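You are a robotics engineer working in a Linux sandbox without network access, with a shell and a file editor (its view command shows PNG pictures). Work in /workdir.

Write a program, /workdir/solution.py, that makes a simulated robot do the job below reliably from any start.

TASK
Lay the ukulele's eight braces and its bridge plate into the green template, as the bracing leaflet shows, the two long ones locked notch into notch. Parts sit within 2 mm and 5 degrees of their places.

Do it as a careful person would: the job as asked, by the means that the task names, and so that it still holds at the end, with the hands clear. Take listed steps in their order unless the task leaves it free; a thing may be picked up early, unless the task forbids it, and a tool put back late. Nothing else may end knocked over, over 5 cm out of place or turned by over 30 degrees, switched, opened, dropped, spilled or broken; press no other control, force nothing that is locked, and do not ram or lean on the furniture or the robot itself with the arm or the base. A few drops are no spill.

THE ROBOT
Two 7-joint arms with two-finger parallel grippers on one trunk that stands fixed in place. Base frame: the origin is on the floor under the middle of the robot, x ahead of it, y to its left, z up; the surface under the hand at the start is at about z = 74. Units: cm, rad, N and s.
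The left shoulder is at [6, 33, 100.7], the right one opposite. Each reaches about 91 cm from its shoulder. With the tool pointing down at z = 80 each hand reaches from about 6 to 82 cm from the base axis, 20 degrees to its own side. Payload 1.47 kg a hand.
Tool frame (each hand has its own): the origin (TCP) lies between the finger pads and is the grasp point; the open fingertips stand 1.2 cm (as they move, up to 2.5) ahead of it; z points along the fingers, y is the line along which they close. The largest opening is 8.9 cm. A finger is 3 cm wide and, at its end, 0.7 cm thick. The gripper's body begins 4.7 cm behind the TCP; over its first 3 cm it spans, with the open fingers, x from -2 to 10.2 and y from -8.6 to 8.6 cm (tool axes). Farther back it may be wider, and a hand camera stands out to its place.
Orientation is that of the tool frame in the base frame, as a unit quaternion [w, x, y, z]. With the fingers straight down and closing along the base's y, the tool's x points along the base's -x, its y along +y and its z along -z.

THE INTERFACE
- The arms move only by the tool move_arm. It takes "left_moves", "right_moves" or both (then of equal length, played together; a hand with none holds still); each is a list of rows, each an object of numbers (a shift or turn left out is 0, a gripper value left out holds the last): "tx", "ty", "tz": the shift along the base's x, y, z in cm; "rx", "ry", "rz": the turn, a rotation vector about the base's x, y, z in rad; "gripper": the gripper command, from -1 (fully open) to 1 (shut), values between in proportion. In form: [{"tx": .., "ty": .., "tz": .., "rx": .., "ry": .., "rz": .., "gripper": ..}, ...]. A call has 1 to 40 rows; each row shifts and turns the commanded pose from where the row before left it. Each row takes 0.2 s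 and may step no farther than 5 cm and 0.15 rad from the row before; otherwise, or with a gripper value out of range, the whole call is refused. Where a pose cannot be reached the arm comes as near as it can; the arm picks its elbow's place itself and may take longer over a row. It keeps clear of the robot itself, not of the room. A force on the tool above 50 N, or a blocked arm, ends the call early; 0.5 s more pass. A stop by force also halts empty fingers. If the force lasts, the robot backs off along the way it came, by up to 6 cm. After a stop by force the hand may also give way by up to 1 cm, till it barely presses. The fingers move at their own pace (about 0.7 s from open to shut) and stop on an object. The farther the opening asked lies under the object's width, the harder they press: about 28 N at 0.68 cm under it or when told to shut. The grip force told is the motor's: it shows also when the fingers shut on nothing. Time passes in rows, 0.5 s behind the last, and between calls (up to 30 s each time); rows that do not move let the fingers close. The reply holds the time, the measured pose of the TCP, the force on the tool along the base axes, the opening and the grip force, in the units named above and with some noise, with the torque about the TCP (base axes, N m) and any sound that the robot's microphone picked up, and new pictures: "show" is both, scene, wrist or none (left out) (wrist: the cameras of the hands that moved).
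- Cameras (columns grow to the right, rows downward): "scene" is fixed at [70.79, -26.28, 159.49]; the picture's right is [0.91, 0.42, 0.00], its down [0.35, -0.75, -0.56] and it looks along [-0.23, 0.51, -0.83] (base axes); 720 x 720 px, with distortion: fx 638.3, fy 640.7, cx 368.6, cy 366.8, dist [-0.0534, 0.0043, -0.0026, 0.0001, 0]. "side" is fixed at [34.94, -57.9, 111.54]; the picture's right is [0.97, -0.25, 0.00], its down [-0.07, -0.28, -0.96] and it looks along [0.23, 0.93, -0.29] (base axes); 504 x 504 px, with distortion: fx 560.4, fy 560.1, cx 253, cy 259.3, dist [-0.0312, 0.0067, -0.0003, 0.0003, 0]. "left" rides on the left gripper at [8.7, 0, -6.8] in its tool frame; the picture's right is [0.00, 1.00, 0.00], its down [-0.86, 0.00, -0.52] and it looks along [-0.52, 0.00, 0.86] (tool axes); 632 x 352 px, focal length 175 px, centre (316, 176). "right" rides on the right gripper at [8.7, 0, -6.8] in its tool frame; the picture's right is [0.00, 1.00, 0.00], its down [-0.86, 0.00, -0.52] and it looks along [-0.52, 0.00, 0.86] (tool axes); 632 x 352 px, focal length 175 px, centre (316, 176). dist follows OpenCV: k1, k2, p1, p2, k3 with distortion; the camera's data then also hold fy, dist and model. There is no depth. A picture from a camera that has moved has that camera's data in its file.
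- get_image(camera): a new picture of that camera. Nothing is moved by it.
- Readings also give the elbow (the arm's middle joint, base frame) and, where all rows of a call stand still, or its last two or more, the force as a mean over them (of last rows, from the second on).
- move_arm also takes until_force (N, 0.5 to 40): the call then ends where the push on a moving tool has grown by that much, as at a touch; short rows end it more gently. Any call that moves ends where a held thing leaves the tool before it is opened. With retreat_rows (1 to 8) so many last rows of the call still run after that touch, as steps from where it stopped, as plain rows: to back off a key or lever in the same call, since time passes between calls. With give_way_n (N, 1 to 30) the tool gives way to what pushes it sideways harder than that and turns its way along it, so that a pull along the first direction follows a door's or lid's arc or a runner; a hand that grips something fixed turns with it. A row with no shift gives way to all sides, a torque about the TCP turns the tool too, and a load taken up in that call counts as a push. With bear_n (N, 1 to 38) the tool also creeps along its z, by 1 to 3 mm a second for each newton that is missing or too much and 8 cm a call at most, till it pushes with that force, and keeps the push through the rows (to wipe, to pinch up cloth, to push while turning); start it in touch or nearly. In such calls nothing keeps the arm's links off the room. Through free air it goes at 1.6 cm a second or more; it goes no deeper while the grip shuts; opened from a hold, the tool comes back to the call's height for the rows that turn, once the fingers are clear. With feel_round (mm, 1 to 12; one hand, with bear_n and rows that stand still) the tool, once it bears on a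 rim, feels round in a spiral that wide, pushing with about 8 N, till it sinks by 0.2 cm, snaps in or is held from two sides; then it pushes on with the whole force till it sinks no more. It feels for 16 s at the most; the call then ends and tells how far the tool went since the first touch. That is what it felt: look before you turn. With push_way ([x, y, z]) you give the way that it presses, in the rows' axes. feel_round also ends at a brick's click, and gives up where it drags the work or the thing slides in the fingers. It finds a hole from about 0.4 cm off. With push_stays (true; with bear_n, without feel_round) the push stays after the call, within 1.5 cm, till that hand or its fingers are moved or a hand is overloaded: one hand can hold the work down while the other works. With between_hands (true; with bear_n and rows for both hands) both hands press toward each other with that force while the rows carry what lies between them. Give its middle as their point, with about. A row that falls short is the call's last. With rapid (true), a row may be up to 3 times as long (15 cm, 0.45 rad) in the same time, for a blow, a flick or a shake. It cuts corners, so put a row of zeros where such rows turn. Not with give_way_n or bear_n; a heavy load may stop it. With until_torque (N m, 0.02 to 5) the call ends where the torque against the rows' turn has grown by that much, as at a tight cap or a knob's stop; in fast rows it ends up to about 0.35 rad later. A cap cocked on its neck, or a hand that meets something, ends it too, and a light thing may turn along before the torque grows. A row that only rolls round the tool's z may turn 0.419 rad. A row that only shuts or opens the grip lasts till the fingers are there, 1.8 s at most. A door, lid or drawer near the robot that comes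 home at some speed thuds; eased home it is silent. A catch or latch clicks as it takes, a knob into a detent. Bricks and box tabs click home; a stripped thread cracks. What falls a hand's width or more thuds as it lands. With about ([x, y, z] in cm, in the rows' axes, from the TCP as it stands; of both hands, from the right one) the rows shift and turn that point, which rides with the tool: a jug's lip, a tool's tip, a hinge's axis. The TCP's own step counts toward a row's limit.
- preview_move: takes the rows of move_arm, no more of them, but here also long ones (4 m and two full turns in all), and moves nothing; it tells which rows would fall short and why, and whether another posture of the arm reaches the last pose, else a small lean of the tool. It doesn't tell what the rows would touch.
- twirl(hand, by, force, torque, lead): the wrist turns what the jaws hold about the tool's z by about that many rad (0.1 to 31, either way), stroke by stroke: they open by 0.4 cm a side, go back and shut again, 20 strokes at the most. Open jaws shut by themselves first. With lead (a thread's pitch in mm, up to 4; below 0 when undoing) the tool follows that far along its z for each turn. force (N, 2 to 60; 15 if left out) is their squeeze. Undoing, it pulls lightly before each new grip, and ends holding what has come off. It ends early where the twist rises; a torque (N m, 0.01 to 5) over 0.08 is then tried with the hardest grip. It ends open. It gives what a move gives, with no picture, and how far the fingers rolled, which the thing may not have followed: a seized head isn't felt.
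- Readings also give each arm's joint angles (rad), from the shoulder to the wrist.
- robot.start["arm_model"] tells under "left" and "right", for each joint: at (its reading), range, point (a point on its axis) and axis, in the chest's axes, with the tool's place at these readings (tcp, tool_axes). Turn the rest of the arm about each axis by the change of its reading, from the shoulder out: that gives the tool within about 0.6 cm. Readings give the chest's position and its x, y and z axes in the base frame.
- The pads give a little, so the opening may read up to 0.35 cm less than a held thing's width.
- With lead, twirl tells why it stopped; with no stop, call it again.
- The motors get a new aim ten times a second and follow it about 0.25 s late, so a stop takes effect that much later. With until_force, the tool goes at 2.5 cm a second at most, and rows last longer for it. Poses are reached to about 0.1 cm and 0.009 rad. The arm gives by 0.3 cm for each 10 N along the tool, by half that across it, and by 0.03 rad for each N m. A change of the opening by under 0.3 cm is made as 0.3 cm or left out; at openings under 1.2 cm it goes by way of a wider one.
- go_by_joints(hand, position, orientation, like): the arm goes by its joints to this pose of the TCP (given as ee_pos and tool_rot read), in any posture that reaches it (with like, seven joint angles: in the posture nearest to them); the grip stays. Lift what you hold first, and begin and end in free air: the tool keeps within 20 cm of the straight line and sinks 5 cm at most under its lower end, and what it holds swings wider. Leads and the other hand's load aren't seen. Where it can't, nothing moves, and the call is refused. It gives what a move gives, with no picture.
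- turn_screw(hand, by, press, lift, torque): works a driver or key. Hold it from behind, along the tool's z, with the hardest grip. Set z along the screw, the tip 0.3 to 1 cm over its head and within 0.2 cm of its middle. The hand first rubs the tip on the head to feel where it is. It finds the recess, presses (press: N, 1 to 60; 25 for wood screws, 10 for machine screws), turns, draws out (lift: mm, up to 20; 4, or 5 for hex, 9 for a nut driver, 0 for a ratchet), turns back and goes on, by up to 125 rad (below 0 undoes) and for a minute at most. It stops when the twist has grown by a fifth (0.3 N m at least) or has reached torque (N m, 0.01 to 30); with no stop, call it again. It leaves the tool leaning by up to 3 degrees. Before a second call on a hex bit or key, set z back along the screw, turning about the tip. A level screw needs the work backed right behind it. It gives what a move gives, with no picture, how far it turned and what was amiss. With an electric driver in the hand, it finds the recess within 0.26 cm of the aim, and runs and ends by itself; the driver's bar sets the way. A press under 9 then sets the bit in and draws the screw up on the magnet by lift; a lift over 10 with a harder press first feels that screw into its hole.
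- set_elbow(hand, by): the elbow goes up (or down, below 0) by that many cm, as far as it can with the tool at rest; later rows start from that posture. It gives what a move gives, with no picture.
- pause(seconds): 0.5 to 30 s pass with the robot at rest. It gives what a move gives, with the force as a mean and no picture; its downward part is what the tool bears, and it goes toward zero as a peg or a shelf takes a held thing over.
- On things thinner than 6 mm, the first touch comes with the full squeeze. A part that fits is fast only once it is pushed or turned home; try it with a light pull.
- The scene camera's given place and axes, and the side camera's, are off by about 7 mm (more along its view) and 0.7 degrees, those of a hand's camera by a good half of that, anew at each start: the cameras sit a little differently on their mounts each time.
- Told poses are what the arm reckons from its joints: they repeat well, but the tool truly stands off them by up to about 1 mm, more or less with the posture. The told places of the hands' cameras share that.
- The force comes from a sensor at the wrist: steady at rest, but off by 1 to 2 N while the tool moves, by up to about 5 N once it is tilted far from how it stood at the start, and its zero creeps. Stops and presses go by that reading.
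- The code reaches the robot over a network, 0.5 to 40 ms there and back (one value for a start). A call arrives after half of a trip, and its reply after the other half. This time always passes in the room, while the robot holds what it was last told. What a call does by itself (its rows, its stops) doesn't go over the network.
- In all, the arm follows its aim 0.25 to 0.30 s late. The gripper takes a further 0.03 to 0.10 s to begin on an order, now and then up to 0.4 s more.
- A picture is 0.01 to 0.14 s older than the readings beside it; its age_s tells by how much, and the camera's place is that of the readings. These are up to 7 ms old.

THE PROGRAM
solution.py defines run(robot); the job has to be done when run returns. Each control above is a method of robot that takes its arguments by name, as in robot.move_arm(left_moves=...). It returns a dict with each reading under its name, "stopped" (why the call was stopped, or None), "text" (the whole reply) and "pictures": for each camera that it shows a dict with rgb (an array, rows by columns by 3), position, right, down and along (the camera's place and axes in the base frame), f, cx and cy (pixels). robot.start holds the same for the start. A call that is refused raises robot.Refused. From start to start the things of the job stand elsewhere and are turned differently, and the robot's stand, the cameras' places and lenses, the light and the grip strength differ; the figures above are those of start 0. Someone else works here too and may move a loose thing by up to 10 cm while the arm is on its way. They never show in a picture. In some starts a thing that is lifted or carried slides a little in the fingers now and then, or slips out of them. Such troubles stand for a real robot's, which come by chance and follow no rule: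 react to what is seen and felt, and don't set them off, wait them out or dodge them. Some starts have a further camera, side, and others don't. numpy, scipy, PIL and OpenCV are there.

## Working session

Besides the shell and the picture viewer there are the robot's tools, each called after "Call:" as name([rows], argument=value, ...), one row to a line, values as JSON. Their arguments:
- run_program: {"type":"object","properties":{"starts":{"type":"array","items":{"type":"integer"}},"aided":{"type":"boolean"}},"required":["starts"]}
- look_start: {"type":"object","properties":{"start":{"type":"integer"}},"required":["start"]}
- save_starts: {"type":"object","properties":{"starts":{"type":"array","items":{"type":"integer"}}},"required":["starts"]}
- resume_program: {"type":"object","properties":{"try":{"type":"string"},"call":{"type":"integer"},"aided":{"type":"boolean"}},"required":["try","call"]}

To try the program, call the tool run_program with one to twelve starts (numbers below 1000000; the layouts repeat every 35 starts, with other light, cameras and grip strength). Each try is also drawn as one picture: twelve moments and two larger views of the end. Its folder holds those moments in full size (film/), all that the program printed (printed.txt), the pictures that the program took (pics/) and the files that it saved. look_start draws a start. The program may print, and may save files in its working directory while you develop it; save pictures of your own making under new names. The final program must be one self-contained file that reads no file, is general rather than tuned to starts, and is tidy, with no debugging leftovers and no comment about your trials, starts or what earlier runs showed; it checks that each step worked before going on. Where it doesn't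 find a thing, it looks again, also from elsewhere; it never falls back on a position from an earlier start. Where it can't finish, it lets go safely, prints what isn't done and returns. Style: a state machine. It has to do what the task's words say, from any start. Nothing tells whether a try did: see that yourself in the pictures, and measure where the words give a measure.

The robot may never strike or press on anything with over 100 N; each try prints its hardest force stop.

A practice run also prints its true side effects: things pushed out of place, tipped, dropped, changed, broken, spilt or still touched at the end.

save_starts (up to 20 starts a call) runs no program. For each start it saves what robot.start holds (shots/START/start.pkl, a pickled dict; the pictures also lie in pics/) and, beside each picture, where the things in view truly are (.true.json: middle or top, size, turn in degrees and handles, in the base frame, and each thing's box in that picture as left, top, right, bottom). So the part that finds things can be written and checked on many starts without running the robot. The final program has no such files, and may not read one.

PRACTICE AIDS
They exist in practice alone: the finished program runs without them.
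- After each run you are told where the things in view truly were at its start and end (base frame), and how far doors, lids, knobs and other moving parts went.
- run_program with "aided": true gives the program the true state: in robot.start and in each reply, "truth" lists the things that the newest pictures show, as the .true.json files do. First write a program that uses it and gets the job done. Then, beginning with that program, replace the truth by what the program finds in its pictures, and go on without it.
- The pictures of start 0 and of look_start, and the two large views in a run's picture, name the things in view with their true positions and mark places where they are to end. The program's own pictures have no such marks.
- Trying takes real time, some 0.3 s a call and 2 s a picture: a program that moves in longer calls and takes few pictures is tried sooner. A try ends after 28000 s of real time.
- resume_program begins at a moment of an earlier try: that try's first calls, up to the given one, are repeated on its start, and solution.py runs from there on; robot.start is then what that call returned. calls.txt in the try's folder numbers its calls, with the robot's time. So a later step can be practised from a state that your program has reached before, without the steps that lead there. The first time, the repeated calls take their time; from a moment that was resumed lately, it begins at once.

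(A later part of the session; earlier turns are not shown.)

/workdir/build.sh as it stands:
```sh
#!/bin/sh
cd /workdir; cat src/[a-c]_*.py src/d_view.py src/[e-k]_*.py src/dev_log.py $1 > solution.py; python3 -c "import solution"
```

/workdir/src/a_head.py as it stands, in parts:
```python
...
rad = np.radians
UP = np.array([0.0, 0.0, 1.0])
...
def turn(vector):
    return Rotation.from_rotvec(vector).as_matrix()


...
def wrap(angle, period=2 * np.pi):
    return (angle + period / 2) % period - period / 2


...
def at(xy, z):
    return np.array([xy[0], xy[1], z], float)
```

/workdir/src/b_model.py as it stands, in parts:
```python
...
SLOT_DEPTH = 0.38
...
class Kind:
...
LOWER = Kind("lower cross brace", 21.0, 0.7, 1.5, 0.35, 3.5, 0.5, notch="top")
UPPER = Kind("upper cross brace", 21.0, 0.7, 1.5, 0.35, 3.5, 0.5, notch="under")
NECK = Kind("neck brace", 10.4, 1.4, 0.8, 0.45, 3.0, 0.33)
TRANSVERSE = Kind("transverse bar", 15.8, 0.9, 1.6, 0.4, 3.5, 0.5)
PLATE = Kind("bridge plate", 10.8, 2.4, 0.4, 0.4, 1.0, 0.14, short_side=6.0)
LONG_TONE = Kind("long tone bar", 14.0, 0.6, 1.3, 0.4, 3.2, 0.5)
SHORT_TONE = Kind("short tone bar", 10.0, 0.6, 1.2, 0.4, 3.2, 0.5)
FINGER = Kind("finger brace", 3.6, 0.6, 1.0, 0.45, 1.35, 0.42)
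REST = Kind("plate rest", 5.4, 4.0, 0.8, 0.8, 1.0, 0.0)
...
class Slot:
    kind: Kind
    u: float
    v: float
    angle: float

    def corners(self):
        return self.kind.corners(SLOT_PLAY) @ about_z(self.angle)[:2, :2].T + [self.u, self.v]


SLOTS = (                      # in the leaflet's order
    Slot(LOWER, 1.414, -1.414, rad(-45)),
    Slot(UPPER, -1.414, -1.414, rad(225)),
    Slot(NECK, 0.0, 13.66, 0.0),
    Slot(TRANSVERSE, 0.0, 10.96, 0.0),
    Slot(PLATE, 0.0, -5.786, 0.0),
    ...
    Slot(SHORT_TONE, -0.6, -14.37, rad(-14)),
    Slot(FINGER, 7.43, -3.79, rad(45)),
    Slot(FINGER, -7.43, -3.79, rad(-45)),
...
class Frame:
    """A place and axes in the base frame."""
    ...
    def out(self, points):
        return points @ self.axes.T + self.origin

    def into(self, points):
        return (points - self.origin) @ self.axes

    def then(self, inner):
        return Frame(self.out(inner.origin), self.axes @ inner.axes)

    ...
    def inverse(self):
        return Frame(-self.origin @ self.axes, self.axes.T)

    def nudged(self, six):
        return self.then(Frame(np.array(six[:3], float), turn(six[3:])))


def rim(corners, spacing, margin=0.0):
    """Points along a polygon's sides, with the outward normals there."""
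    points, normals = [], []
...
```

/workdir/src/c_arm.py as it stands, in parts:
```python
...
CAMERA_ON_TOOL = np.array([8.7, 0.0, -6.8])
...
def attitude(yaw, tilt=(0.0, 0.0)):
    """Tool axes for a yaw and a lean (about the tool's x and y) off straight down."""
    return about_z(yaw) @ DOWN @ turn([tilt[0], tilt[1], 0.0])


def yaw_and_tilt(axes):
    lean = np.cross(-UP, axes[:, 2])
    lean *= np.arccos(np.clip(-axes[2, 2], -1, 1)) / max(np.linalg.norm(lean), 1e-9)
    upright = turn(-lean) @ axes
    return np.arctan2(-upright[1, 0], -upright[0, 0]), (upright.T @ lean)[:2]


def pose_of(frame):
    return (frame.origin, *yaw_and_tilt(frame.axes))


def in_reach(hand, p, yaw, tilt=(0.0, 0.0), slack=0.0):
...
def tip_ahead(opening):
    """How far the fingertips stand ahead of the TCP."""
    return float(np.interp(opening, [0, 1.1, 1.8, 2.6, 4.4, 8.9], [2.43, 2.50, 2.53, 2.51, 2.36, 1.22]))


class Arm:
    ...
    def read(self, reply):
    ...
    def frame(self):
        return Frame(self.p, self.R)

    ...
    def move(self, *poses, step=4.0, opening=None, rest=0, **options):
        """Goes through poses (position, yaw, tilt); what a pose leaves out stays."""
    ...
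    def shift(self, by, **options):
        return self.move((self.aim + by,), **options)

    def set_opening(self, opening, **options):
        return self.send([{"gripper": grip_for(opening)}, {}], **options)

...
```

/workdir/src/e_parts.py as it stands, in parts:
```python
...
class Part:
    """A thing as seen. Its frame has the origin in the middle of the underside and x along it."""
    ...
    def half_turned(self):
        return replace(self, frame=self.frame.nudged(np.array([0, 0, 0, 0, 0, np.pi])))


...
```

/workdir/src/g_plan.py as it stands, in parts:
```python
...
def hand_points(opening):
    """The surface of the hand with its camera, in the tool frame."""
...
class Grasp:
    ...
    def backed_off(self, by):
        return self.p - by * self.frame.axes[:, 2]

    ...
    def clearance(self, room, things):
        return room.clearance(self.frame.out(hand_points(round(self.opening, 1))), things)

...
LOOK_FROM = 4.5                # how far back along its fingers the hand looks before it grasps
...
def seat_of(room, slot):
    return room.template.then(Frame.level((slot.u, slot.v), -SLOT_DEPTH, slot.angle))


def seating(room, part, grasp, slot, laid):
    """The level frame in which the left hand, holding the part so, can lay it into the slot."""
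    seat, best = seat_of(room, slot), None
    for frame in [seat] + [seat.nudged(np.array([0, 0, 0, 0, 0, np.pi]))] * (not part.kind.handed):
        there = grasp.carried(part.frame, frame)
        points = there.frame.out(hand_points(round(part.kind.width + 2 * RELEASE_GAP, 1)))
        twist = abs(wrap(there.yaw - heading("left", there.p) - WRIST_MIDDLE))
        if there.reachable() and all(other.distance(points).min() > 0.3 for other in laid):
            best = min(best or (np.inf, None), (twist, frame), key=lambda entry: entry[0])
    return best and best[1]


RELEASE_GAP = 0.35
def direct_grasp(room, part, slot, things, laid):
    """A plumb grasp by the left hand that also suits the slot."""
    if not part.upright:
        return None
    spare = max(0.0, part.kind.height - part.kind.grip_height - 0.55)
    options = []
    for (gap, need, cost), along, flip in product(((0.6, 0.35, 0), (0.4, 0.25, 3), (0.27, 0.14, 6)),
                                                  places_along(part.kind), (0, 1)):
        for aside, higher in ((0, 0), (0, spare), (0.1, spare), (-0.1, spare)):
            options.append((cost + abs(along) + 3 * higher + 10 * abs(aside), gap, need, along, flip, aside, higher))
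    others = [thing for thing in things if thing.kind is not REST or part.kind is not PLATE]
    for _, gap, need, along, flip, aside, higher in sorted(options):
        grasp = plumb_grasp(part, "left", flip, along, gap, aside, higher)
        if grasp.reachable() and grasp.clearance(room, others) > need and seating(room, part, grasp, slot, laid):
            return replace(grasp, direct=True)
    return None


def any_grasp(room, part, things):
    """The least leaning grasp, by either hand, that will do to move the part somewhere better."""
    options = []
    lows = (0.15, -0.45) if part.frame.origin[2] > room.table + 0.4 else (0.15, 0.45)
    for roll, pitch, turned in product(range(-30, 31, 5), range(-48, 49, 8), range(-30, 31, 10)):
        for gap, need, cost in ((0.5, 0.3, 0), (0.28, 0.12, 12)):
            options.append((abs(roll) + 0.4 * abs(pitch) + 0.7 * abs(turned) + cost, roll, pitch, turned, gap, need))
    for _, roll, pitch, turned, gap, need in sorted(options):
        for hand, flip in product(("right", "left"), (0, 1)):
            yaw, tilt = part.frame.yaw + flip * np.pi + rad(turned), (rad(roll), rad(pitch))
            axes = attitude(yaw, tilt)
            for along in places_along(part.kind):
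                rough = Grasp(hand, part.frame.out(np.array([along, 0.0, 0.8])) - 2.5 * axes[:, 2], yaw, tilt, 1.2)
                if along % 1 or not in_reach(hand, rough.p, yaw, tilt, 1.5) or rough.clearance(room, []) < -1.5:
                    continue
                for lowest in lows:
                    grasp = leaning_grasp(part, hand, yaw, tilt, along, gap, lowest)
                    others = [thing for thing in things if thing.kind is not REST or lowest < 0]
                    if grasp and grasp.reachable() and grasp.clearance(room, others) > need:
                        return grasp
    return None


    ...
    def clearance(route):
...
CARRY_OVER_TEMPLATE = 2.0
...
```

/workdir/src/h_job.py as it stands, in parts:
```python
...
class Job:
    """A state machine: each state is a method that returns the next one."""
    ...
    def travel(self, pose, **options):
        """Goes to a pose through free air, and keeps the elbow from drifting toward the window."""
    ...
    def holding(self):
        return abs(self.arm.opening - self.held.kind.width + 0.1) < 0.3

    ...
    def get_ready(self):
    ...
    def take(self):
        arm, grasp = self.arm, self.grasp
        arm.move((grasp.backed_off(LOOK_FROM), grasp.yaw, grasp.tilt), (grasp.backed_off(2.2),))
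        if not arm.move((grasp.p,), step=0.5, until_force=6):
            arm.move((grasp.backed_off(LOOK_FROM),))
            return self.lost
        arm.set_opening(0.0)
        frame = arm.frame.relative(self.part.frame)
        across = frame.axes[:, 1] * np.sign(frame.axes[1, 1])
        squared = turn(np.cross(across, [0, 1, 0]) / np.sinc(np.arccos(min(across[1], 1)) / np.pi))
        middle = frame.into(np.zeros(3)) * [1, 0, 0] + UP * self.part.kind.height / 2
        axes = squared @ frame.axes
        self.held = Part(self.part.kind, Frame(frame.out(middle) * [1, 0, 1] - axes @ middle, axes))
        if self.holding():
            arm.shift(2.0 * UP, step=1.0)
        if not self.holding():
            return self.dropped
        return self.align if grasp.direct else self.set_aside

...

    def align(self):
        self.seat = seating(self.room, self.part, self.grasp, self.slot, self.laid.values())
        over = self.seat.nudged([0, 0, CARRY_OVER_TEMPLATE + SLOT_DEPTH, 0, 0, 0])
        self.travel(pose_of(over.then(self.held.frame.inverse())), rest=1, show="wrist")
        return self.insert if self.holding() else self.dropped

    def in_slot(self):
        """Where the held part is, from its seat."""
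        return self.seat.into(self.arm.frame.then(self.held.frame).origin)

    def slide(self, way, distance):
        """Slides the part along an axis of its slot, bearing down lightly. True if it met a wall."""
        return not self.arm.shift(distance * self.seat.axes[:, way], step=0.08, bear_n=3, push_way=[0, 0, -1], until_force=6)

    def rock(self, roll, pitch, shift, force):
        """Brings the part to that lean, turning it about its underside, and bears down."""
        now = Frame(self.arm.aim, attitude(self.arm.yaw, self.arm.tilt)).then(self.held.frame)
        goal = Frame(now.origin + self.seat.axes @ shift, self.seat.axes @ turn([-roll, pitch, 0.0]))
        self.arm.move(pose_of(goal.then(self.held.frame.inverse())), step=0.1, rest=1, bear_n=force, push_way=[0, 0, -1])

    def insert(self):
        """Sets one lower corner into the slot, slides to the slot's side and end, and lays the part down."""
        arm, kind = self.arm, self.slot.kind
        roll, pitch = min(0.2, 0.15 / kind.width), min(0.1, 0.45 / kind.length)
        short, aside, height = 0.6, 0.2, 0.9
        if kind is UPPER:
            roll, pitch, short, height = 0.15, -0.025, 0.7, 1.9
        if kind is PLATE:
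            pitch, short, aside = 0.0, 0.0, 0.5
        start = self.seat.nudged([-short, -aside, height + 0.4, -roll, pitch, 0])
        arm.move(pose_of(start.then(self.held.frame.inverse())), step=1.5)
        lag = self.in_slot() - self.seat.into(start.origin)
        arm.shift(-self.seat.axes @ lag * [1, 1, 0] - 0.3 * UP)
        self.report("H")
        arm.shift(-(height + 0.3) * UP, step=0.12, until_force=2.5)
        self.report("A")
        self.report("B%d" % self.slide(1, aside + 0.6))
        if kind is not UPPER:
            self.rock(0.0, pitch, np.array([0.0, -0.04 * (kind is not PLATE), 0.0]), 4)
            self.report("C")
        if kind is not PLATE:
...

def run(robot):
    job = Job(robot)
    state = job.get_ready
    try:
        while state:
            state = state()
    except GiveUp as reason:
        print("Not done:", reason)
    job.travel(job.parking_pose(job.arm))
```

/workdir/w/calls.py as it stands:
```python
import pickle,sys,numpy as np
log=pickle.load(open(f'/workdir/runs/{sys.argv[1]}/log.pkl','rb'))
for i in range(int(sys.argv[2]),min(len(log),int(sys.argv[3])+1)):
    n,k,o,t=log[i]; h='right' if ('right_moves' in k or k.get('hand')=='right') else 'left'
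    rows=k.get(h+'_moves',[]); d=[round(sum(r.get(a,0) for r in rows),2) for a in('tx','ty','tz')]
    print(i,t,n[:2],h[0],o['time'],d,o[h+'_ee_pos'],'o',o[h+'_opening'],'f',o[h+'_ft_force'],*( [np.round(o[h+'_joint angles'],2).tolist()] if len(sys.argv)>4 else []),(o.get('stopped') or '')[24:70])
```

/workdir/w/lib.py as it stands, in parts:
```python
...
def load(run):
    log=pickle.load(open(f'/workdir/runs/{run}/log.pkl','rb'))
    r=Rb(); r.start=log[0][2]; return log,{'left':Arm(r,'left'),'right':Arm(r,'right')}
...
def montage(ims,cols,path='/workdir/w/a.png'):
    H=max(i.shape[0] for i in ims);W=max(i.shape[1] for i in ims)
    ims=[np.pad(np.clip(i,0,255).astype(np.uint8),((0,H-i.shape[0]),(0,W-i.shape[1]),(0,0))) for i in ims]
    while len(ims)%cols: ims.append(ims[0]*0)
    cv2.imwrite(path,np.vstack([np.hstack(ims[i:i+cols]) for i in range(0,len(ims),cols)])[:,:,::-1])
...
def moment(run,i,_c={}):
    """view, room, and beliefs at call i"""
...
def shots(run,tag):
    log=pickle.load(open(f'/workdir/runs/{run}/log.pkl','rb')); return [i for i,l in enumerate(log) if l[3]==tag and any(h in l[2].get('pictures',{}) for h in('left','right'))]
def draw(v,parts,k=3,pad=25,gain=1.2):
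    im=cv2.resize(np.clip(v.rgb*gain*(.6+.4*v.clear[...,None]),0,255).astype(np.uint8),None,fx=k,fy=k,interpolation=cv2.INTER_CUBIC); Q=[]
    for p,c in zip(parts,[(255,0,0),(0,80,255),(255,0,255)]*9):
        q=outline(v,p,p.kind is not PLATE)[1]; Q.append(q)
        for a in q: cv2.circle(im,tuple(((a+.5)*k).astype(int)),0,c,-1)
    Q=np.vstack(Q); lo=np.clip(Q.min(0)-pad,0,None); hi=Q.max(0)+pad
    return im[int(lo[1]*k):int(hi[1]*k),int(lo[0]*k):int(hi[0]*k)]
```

```bash
cd /workdir; python3 - <<'E'
exec(open('/workdir/w/lib.py').read())
log,A=load('013_start10')
idx=[i for i,l in enumerate(log) if l[3]=='dropped']
print(idx)
E
python3 - <<'E'
exec(open('/workdir/w/lib.py').read())
for s in (0,4,7,10,12,14,22,24):
    run=f'013_start{s}'; log,A=load(run); S=pickle.load(open(f'/workdir/runs/{run}/snap.pkl','rb'))
    for i,l in enumerate(log):
        if l[3]=='take' and S[i]['slot']==4 and any('gripper' in r for r in (l[1].get('left_moves') or l[1].get('right_moves'))):
            h='left' if 'left_moves' in l[1] else 'right'
            o0,o=log[i-1][2],l[2]; P=Frame(*S[i]['part'][1]); A[h].read(o0); q0=P.into(A[h].p); t=np.degrees(yaw_and_tilt(A[h].R)[1]); A[h].read(o); q=P.into(A[h].p)
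            print(s,i,h,'z0',round(P.origin[2],2),'tcp',q0,'tip',round(q0[2]-tip_ahead(o0[h+'_opening']),2),'tilt',t.round(1),'->',q,o[h+'_opening'],o[h+'_ft_force'])
E
head -5 runs/013_start10/calls.txt | cut -c1-200
```

```text
[103, 104, 111, 112]
0 94 right z0 74.81 tcp [-0.118  0.189  2.5  ] tip 0.06 tilt [ 0.2 -0.1] -> [-0.119  0.179  2.52 ] 2.39 [0.2, 0.3, 0.5]
0 104 left z0 74.01 tcp [-0.057 -0.008  2.49 ] tip 0.07 tilt [ 0.1 -0.1] -> [-0.047  0.002  2.51 ] 2.39 [0.4, -0.2, 1.3]
4 115 right z0 74.81 tcp [-0.159  0.13   2.36 ] tip -0.08 tilt [  0.  -31.6] -> [-0.159  0.13   2.36 ] 2.41 [0.2, 0.4, -0.1]
4 127 left z0 74.01 tcp [ 0.023 -0.065  2.57 ] tip 0.15 tilt [ 0.2 -0.1] -> [ 0.033 -0.064  2.56 ] 2.41 [0.7, 0.2, 0.0]
7 101 left z0 74.79 tcp [ 0.005 -0.004  2.59 ] tip 0.17 tilt [-0.3  0. ] -> [ 0.015 -0.003  2.59 ] 2.39 [-0.3, -0.1, 0.2]
10 102 right z0 74.87 tcp [-0.085 -0.035  2.56 ] tip 0.12 tilt [-0.2  0.1] -> [-0.115 -0.064  2.7  ] 0.0 [-0.3, -0.3, 2.6]
10 110 right z0 74.87 tcp [-0.062 -0.038  2.6  ] tip 0.16 tilt [-0.1  0.2] -> [-0.065 -0.218  3.02 ] 0.43 [0.8, -0.5, 4.7]
12 128 left z0 74.84 tcp [-0.014 -0.023  2.54 ] tip 0.12 tilt [0.4 0.4] -> [-0.023 -0.028  2.53 ] 2.4 [0.0, 0.4, 0.1]
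14 105 left z0 74.81 tcp [ 0.325 -0.053  2.46 ] tip 0.02 tilt [ 0.2 32.1] -> [ 0.325 -0.053  2.48 ] 2.42 [0.3, 0.3, 0.3]
14 118 left z0 74.01 tcp [-0.022 -0.084  2.59 ] tip 0.16 tilt [ 0.2 -0. ] -> [-0.022 -0.084  2.59 ] 2.42 [0.3, -0.1, -0.4]
22 107 left z0 74.81 tcp [0.022 0.015 2.54 ] tip 0.11 tilt [-0.1  0.1] -> [0.024 0.006 2.55 ] 2.39 [0.1, 0.1, 0.2]
24 103 left z0 74.78 tcp [-0.049 -0.025  2.5  ] tip 0.07 tilt [0.5 0.2] -> [-0.056 -0.066  2.55 ] 2.39 [0.4, 0.3, 1.4]
1 2.6 s go_by_joints
2 5.0 s move_arm
3 7.1 s go_by_joints
4 8.9 s move_arm
5 11.0 s move_arm
```

```bash
cd /workdir; python3 w/calls.py 013_start10 98 112; python3 - <<'E'
exec(open('/workdir/w/lib.py').read())
ims=[]
for i in shots('013_start10','approach')[-2:]:
    m=moment('013_start10',i); n=moment('013_start10',i+1)
    print(i,n.part.frame.origin,np.degrees(n.part.frame.yaw),[ (t['name'],t['centre'],t['yaw'],t.get('foot_top_z')) for t in m.reply['truth'] if 'plate' in t['name']])
    ims.append(draw(m.view,[n.part],k=3,pad=40,gain=1.5))
montage(ims,2)
E
```

```text
98 approach mo l 192.2 [-5.86, -0.96, 8.82] [55.96, 35.7, 91.84] o 1.63 f [0.3, 0.0, -0.1] 
99 approach mo r 198.4 [26.42, 37.99, -13.04] [68.43, -4.13, 81.99] o 3.4 f [0.0, -0.2, -0.1] 
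100 take mo r 199.7 [0.02, -4.07, -2.3] [68.41, -8.23, 79.67] o 3.4 f [0.2, 0.0, -0.2] 
101 take mo r 201.2 [0.0, 0.0, -2.2] [68.47, -8.16, 77.43] o 3.4 f [-0.1, -0.3, -0.5] 
102 take mo r 202.6 [0, 0, 0] [68.5, -8.19, 77.57] o 0.0 f [-0.3, -0.3, 2.6] 
103 dropped mo r 203.7 [0, 0, 0] [68.41, -8.15, 77.61] o 3.4 f [-0.7, 0.0, 3.0] 
104 dropped mo r 204.7 [0.0, 0.0, 4.5] [68.47, -8.16, 81.97] o 3.4 f [0.0, -0.2, -0.3] 
105 lost mo r 205.8 [0, 0, 0] [68.47, -8.16, 81.97] o 0.0 f [-0.1, -0.3, -0.4] 
106 lost mo r 208.0 [-2.25, 8.4, 8.31] [66.17, 0.25, 90.24] o 0.0 f [0.2, -0.1, -0.2] 
107 approach mo r 210.3 [4.25, -4.48, -8.31] [70.47, -4.26, 81.97] o 3.4 f [0.1, -0.2, 0.0] 
108 take mo r 211.4 [0.03, -3.79, -2.3] [70.47, -8.03, 79.7] o 3.4 f [-0.2, -0.5, -0.7] 
109 take mo r 213.0 [0.0, 0.0, -2.2] [70.5, -8.0, 77.47] o 3.4 f [-0.1, -0.1, 0.1] 
110 take mo r 214.2 [0, 0, 0] [70.68, -8.0, 77.89] o 0.43 f [0.8, -0.5, 4.7] 
111 dropped mo r 215.7 [0, 0, 0] [70.67, -8.0, 77.9] o 3.4 f [0.1, 0.0, -0.2] 
112 dropped mo r 216.7 [0.0, 0.0, 4.5] [70.51, -8.07, 81.88] o 3.4 f [-0.2, -0.1, -0.6] 
99 [68.433 -8.076 74.87 ] 91.37205840060223 [('bridge plate', [68.5, -7.8, 75.0], 2.0, [74.8, 75.2]), ('plate rest', [68.5, -7.8, 74.4], -88.0, [74.0, 74.8])]
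107 [70.462 -7.939 74.87 ] 90.8565110302955 [('bridge plate', [70.6, -7.6, 75.0], 1.0, [74.8, 75.2]), ('plate rest', [68.8, -7.7, 74.4], -88.0, [74.0, 74.8])]
```

View /workdir/w/a.png

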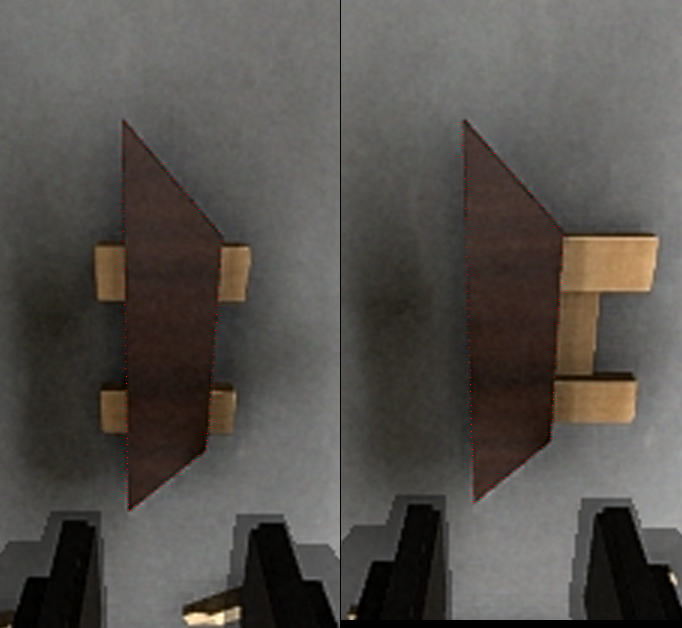

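```bash
cd /workdir; python3 - <<'E'
import re
p='src/b_model.py'; s=open(p).read()
s=s.replace('PLATE = Kind("bridge plate", 10.8, 2.4, 0.4, 0.4, 1.0, 0.14, short_side=6.0)','PLATE = Kind("bridge plate", 10.8, 2.4, 0.4, 0.4, 1.0, 0.0, short_side=6.0)')
s=s.replace('''    angle: float

    def corners(self):''','''    angle: float
    lead: int = 1              # the end that goes in first, along the part's x

    def corners(self):''')
s=s.replace('Slot(LOWER, 1.414, -1.414, rad(-45)),','Slot(LOWER, 1.414, -1.414, rad(-45), lead=-1),')
s=s.replace('Slot(FINGER, 7.43, -3.79, rad(45)),','Slot(FINGER, 7.43, -3.79, rad(225)),')
s=s.replace('''    def nudged(self, six):
        return self.then(Frame(np.array(six[:3], float), turn(six[3:])))
''','''    def nudged(self, six):
        return self.then(Frame(np.array(six[:3], float), turn(six[3:])))

    def half_turned(self):
        return self.nudged([0, 0, 0, 0, 0, np.pi])
''')
open(p,'w').write(s)
p='src/e_parts.py'; s=open(p).read()
s=s.replace("frame=self.frame.nudged(np.array([0, 0, 0, 0, 0, np.pi])))","frame=self.frame.half_turned())")
open(p,'w').write(s)
p='src/g_plan.py'; s=open(p).read()
s=s.replace("[seat.nudged(np.array([0, 0, 0, 0, 0, np.pi]))]","[seat.half_turned()]")
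s=s.replace("lows = (0.15, -0.45) if part.frame.origin[2] > room.table + 0.4 else (0.15, 0.45)","lows = (0.0,) if part.kind is PLATE else (0.15, 0.45)")
s=s.replace("if thing.kind is not REST or lowest < 0]","if thing.kind is not REST or part.kind is not PLATE]")
open(p,'w').write(s)

p='src/h_job.py'; s=open(p).read()
s=s.replace('''        if not arm.move((grasp.p,), step=0.5, until_force=6):
            arm.move((grasp.backed_off(LOOK_FROM),))
            return self.lost
        arm.set_opening(0.0)
''','''        if self.part.kind is PLATE:              # so thin that the fingertips go down to what it lies on
            arm.move((grasp.backed_off(0.6),), step=0.5, until_force=6) and arm.shift(-0.9 * UP, step=0.12, until_force=2.5)
        else:
            arm.move((grasp.p,), step=0.5, until_force=6)
        print("take", (arm.p - grasp.p).round(2), end=" ")
        if arm.p[2] > grasp.p[2] + 0.3:
            arm.move((grasp.backed_off(LOOK_FROM),))
            return self.lost
        arm.set_opening(0.0)
''')
a=s.index('    def align(self):'); b=s.index('def run(robot):')
s=s[:a]+'''    def align(self):
        self.seat = seat_of(self.room, self.slot)
        if self.slot.lead < 0:
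            self.seat = self.seat.half_turned()
        if seating(self.room, self.part, self.grasp, self.slot, self.laid.values()).axes[:, 0] @ self.seat.axes[:, 0] < 0:
            self.held = self.held.half_turned()
        over = self.seat.nudged([0, 0, CARRY_OVER_TEMPLATE + SLOT_DEPTH, 0, 0, 0])
        self.travel(pose_of(over.then(self.held.frame.inverse())), rest=1, show="wrist")
        if not self.holding():
            return self.dropped
        return self.lay_plate if self.slot.kind is PLATE else self.insert

    def in_slot(self):
        """Where the held part is, from its seat."""
        return self.seat.into(self.arm.frame.then(self.held.frame).origin)

    def touch_down(self, x, y, roll, pitch):
        """Lowers the held part, off its seat by x and y and at that lean, till it touches."""
        arm = self.arm
        height = 0.9 + pitch * self.slot.kind.length / 2
        start = self.seat.nudged([x, y, height + 0.3, -roll, pitch, 0])
        arm.move(pose_of(start.then(self.held.frame.inverse())), step=1.5)
        lag = self.in_slot() - self.seat.into(start.origin)
        arm.shift(-self.seat.axes @ lag * [1, 1, 0] - 0.3 * UP)
        arm.shift(-(height + 0.3) * UP, step=0.12, until_force=2.5)
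        self.report("A")

    def slide(self, way, distance):
        """Slides the part along an axis of its slot, bearing down lightly. True if it met a wall."""
        return not self.arm.shift(distance * self.seat.axes[:, way], step=0.08, bear_n=3, push_way=[0, 0, -1], until_force=6)

    def rock(self, pitch, shift, force):
        """Brings the part to that pitch with no roll, turning it about its underside, and bears down."""
        now = Frame(self.arm.aim, attitude(self.arm.yaw, self.arm.tilt)).then(self.held.frame)
        goal = Frame(now.origin + self.seat.axes @ shift, self.seat.axes @ turn([0.0, pitch, 0.0]))
        self.arm.move(pose_of(goal.then(self.held.frame.inverse())), step=0.1, rest=2, bear_n=force, push_way=[0, 0, -1])

    def insert(self):
        """Sets one lower corner into the slot, slides to the slot's side and end, and lays the part down."""
        kind = self.slot.kind
        roll, pitch = min(0.2, 0.15 / kind.width), min(0.1, 0.45 / kind.length)
        first = pitch
        if kind is UPPER:
            roll, first, pitch = 0.15, 0.1, 0.05
        self.touch_down(-0.6, -0.2, roll, first)
        self.report("B%d" % self.slide(1, 0.8))
        self.rock(pitch, np.array([0.0, -0.04, 0.0]), 4)
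        self.report("C")
        self.report("D%d" % self.slide(0, 1.5))
        self.rock(0.0, np.array([-0.04, 0.0, 0.0]), 7)
        self.report("E")
        return self.release

    def lay_plate(self):
        """Lets the plate tip into its slot from behind, and pushes it home with one finger."""
        arm, short = self.arm, 0.55
        self.touch_down(0.0, -short, 0.0, 0.0)
        tips = arm.p[2] - tip_ahead(arm.opening) - self.template.origin[2]
        print("tips %.2f" % tips, end=" ")
        arm.move((at(arm.aim, arm.p[2] + 0.1 - min(max(tips, 0.0), 0.1)),), opening=PLATE.width + 2 * RELEASE_GAP, rest=3)
        self.report("O")
        self.report("P%d" % arm.shift((RELEASE_GAP + short + 0.3) * self.seat.axes[:, 1], step=0.1, until_force=4))
        return self.release

    def report(self, tag):
        q, F = self.in_slot(), self.seat.axes.T @ self.arm.force
        print(tag, *["%.2f" % v for v in q], "F%.0f,%.0f,%.0f" % tuple(F), end=" | ")

    def release(self):
        self.arm.set_opening(self.slot.kind.width + 2 * RELEASE_GAP)
        self.held = None
        self.arm.shift(LOOK_FROM * UP, step=2.0)
        self.loose.remove(self.part)
        self.laid[self.slot] = Part(self.slot.kind, self.seat)
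        return self.press

    def press(self):
        arm, kind = self.arm, self.slot.kind
        spot = self.seat.out(np.array([0.0, -0.3 * (kind is PLATE), kind.height + tip_ahead(0.0)]))
        if kind.notch:
            spot += self.seat.axes[:, 0] * self.slot.lead * (1.5 if kind is LOWER else -2.0)
        arm.move((spot + 2 * UP,), opening=0.0, rest=2)
        arm.move((spot + 0.8 * UP,))
        arm.shift(-1.4 * UP, step=0.12, until_force=3)
        print("PRESS %.2f F%.1f" % (arm.p[2] - spot[2], arm.force[2]))
        arm.shift(LOOK_FROM * UP)
        return self.inspect

    def inspect(self):
        arm, p = self.arm, self.arm.aim
        camera = self.seat.origin[:2]
        for side in (-1, 1):
            goal = at(camera + side * 7 * self.seat.axes[:2, 1], p[2]) - (arm.R @ CAMERA_ON_TOOL) * [0.6, 0.6, 0]
            if in_reach("left", goal, arm.yaw) and self.room.clearance(goal + hand_points(0.0) @ arm.R.T, []) > 1:
                arm.move((goal,), rest=1, show="wrist")
        return self.next_slot


'''+s[b:]
open(p,'w').write(s)
E
cat > src/dev_log.py <<'E'


# ---- development only
import pickle as _pk, time as _time, io as _io, builtins as _bi
_out = _io.StringIO()
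def print(*a, **k):
    _bi.print(*a, **k, file=_out)
    if a and str(a[0]).startswith('Not done'): _bi.print(*a)
_FIX = [LOWER, UPPER, NECK, TRANSVERSE, PLATE, LONG_TONE, SHORT_TONE, FINGER, REST] + list(SLOTS)
def _dump(job):
    class P(_pk.Pickler):
        def persistent_id(s, o):
            if o is job.robot: return 'robot'
            if isinstance(o, dict) and 'pictures' in o: return 'reply'
            if isinstance(o, (Kind, Slot)): return next(i for i, f in enumerate(_FIX) if f is o)
            if isinstance(o, type) and o.__name__ in globals() and o.__module__ == __name__: return 'c' + o.__name__
    b = _io.BytesIO(); P(b).dump(job.__dict__); return b.getvalue()
def _undump(data, robot):
    class U(_pk.Unpickler):
        def persistent_load(s, i):
            return robot if i == 'robot' else robot.start if i == 'reply' else _FIX[i] if isinstance(i, int) else globals()[i[1:]]
    return U(_io.BytesIO(data)).load()
class _Proxy:
    def __init__(s, r):
        s.r = r; s.start = r.start; s.Refused = r.Refused; s.log = [('start', {}, dict(r.start), '')]; s.tag = ''; s.job = None; s.snap = {}; s.states = []
    def __getattr__(s, n):
        f = getattr(s.r, n)
        def g(**k):
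            t0 = _time.time()
            try:
                o = f(**k); o['real'] = _time.time() - t0
            except s.Refused as e:
                print('REFUSED', s.tag, n, str(e)[:150]); raise
            s.log.append((n, k, dict(o), s.tag)); s.snap[len(s.log) - 1] = _snap(s.job)
            if o.get('stopped') and (('until_force' not in k and 'bear_n' not in k) or 'left the tool' in o['stopped']): print('STOP', len(s.log) - 1, s.tag, o['stopped'][:110])
            return o
        return g
def _fr(f): return None if f is None else (f.origin.copy(), f.axes.copy())
def _pt(p): return None if p is None else (p.kind.name, _fr(p.frame))
def _snap(j):
    return dict(cam={a.hand: (a.camera_error, a.white_balance) for a in (j.left, j.right)}, template=_fr(j.template),
                room=j.room and (j.room.wall, _fr(j.room.leaflet)), part=_pt(j.part), held=_pt(j.held),
                seat=_fr(getattr(j, 'seat', None)), slot=SLOTS.index(j.slot) if j.slot else None,
                loose=[_pt(p) for p in j.loose], laid={SLOTS.index(k): _pt(p) for k, p in j.laid.items()})
_RESUME = None
_init = Job.__init__
def _init2(self, robot):
    robot.job = self; _init(self, robot)
    if _RESUME:
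        import base64
        name, data = _RESUME; d = _undump(base64.b64decode(data), robot); self.__dict__.update(d)
        self.left.read(robot.start); self.right.read(robot.start); self.get_ready = getattr(self, name)
Job.__init__ = _init2
def _cmp(what, job, frame):
    k = job.part.kind; c = frame.out(UP * k.height / 2); T = [t for t in job.arm.reply.get('truth', []) if t['name'] == k.name]
    if T:
        t = min(T, key=lambda t: np.linalg.norm(c - t['centre']))
        print(what, k.name[:8], *['%.1f' % v for v in (t['centre'] - c) @ frame.axes], 'yaw%.0f' % np.degrees(wrap(rad(t['yaw']) - frame.yaw, np.pi / 2)), 'tilt', t['tilt'], end='; ' if what == 'SEEN' else '\n')
_QUIET = 'measure_template measure_right_camera next_slot find_part find_notch choose_grasp approach take align insert lay_plate release press inspect'.split()
def _tagged(name, f):
    def g(self):
        self.robot.tag = name
        self.robot.states.append((len(self.robot.log) - 1, name, _dump(self)))
        if name not in _QUIET: print('\n>', len(self.robot.log) - 1, name, self.part and self.part.kind.name)
        r = f(self)
        if name == 'align' and self.held and self.holding(): _cmp('HELD', self, self.arm.frame.then(self.held.frame))
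        if name == 'approach' and r == self.take: _cmp('SEEN', self, self.part.frame)
        return r
    return g
_HELPERS = {'holding', 'in_slot', 'others', 'view'}
for _n, _f in list(vars(Job).items()):
    if callable(_f) and _f.__code__.co_argcount == 1 and _f.__code__.co_firstlineno > Job.get_ready.__code__.co_firstlineno and _n != '__init__' and _n not in _HELPERS:
        setattr(Job, _n, _tagged(_n, _f))
_run = run
def run(robot):
    p = _Proxy(robot)
    try:
        _run(p)
    finally:
        open('dev.txt', 'w').write(_out.getvalue())
        _pk.dump(p.log, open('log.pkl', 'wb')); _pk.dump(p.snap, open('snap.pkl', 'wb')); _pk.dump(p.states, open('states.pkl', 'wb'))
E
cat > src/x_ins.py <<'E'
_ins = Job.insert
_rng = np.random.default_rng()
def _insert(self):
    r = _ins(self)
    if self.slot.kind is UPPER:
        held = self.held
        for k in range(3):
            self.arm.shift(2.2 * UP, step=0.5)
            e = _rng.uniform(-1, 1, 2) * [0.3, 0.1]
            self.held = replace(held, frame=held.frame.nudged([e[0], e[1], 0, 0, 0, 0]))
            print('\n  again', e.round(2), end=' ')
            _ins(self)
    return r
Job.insert = _insert
E
./build.sh src/x_ins.py; df -h /workdir | tail -1; du -sh runs
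```

```text
/dev/vda        252G  2.5G   79G   4% /
904M	runs
```

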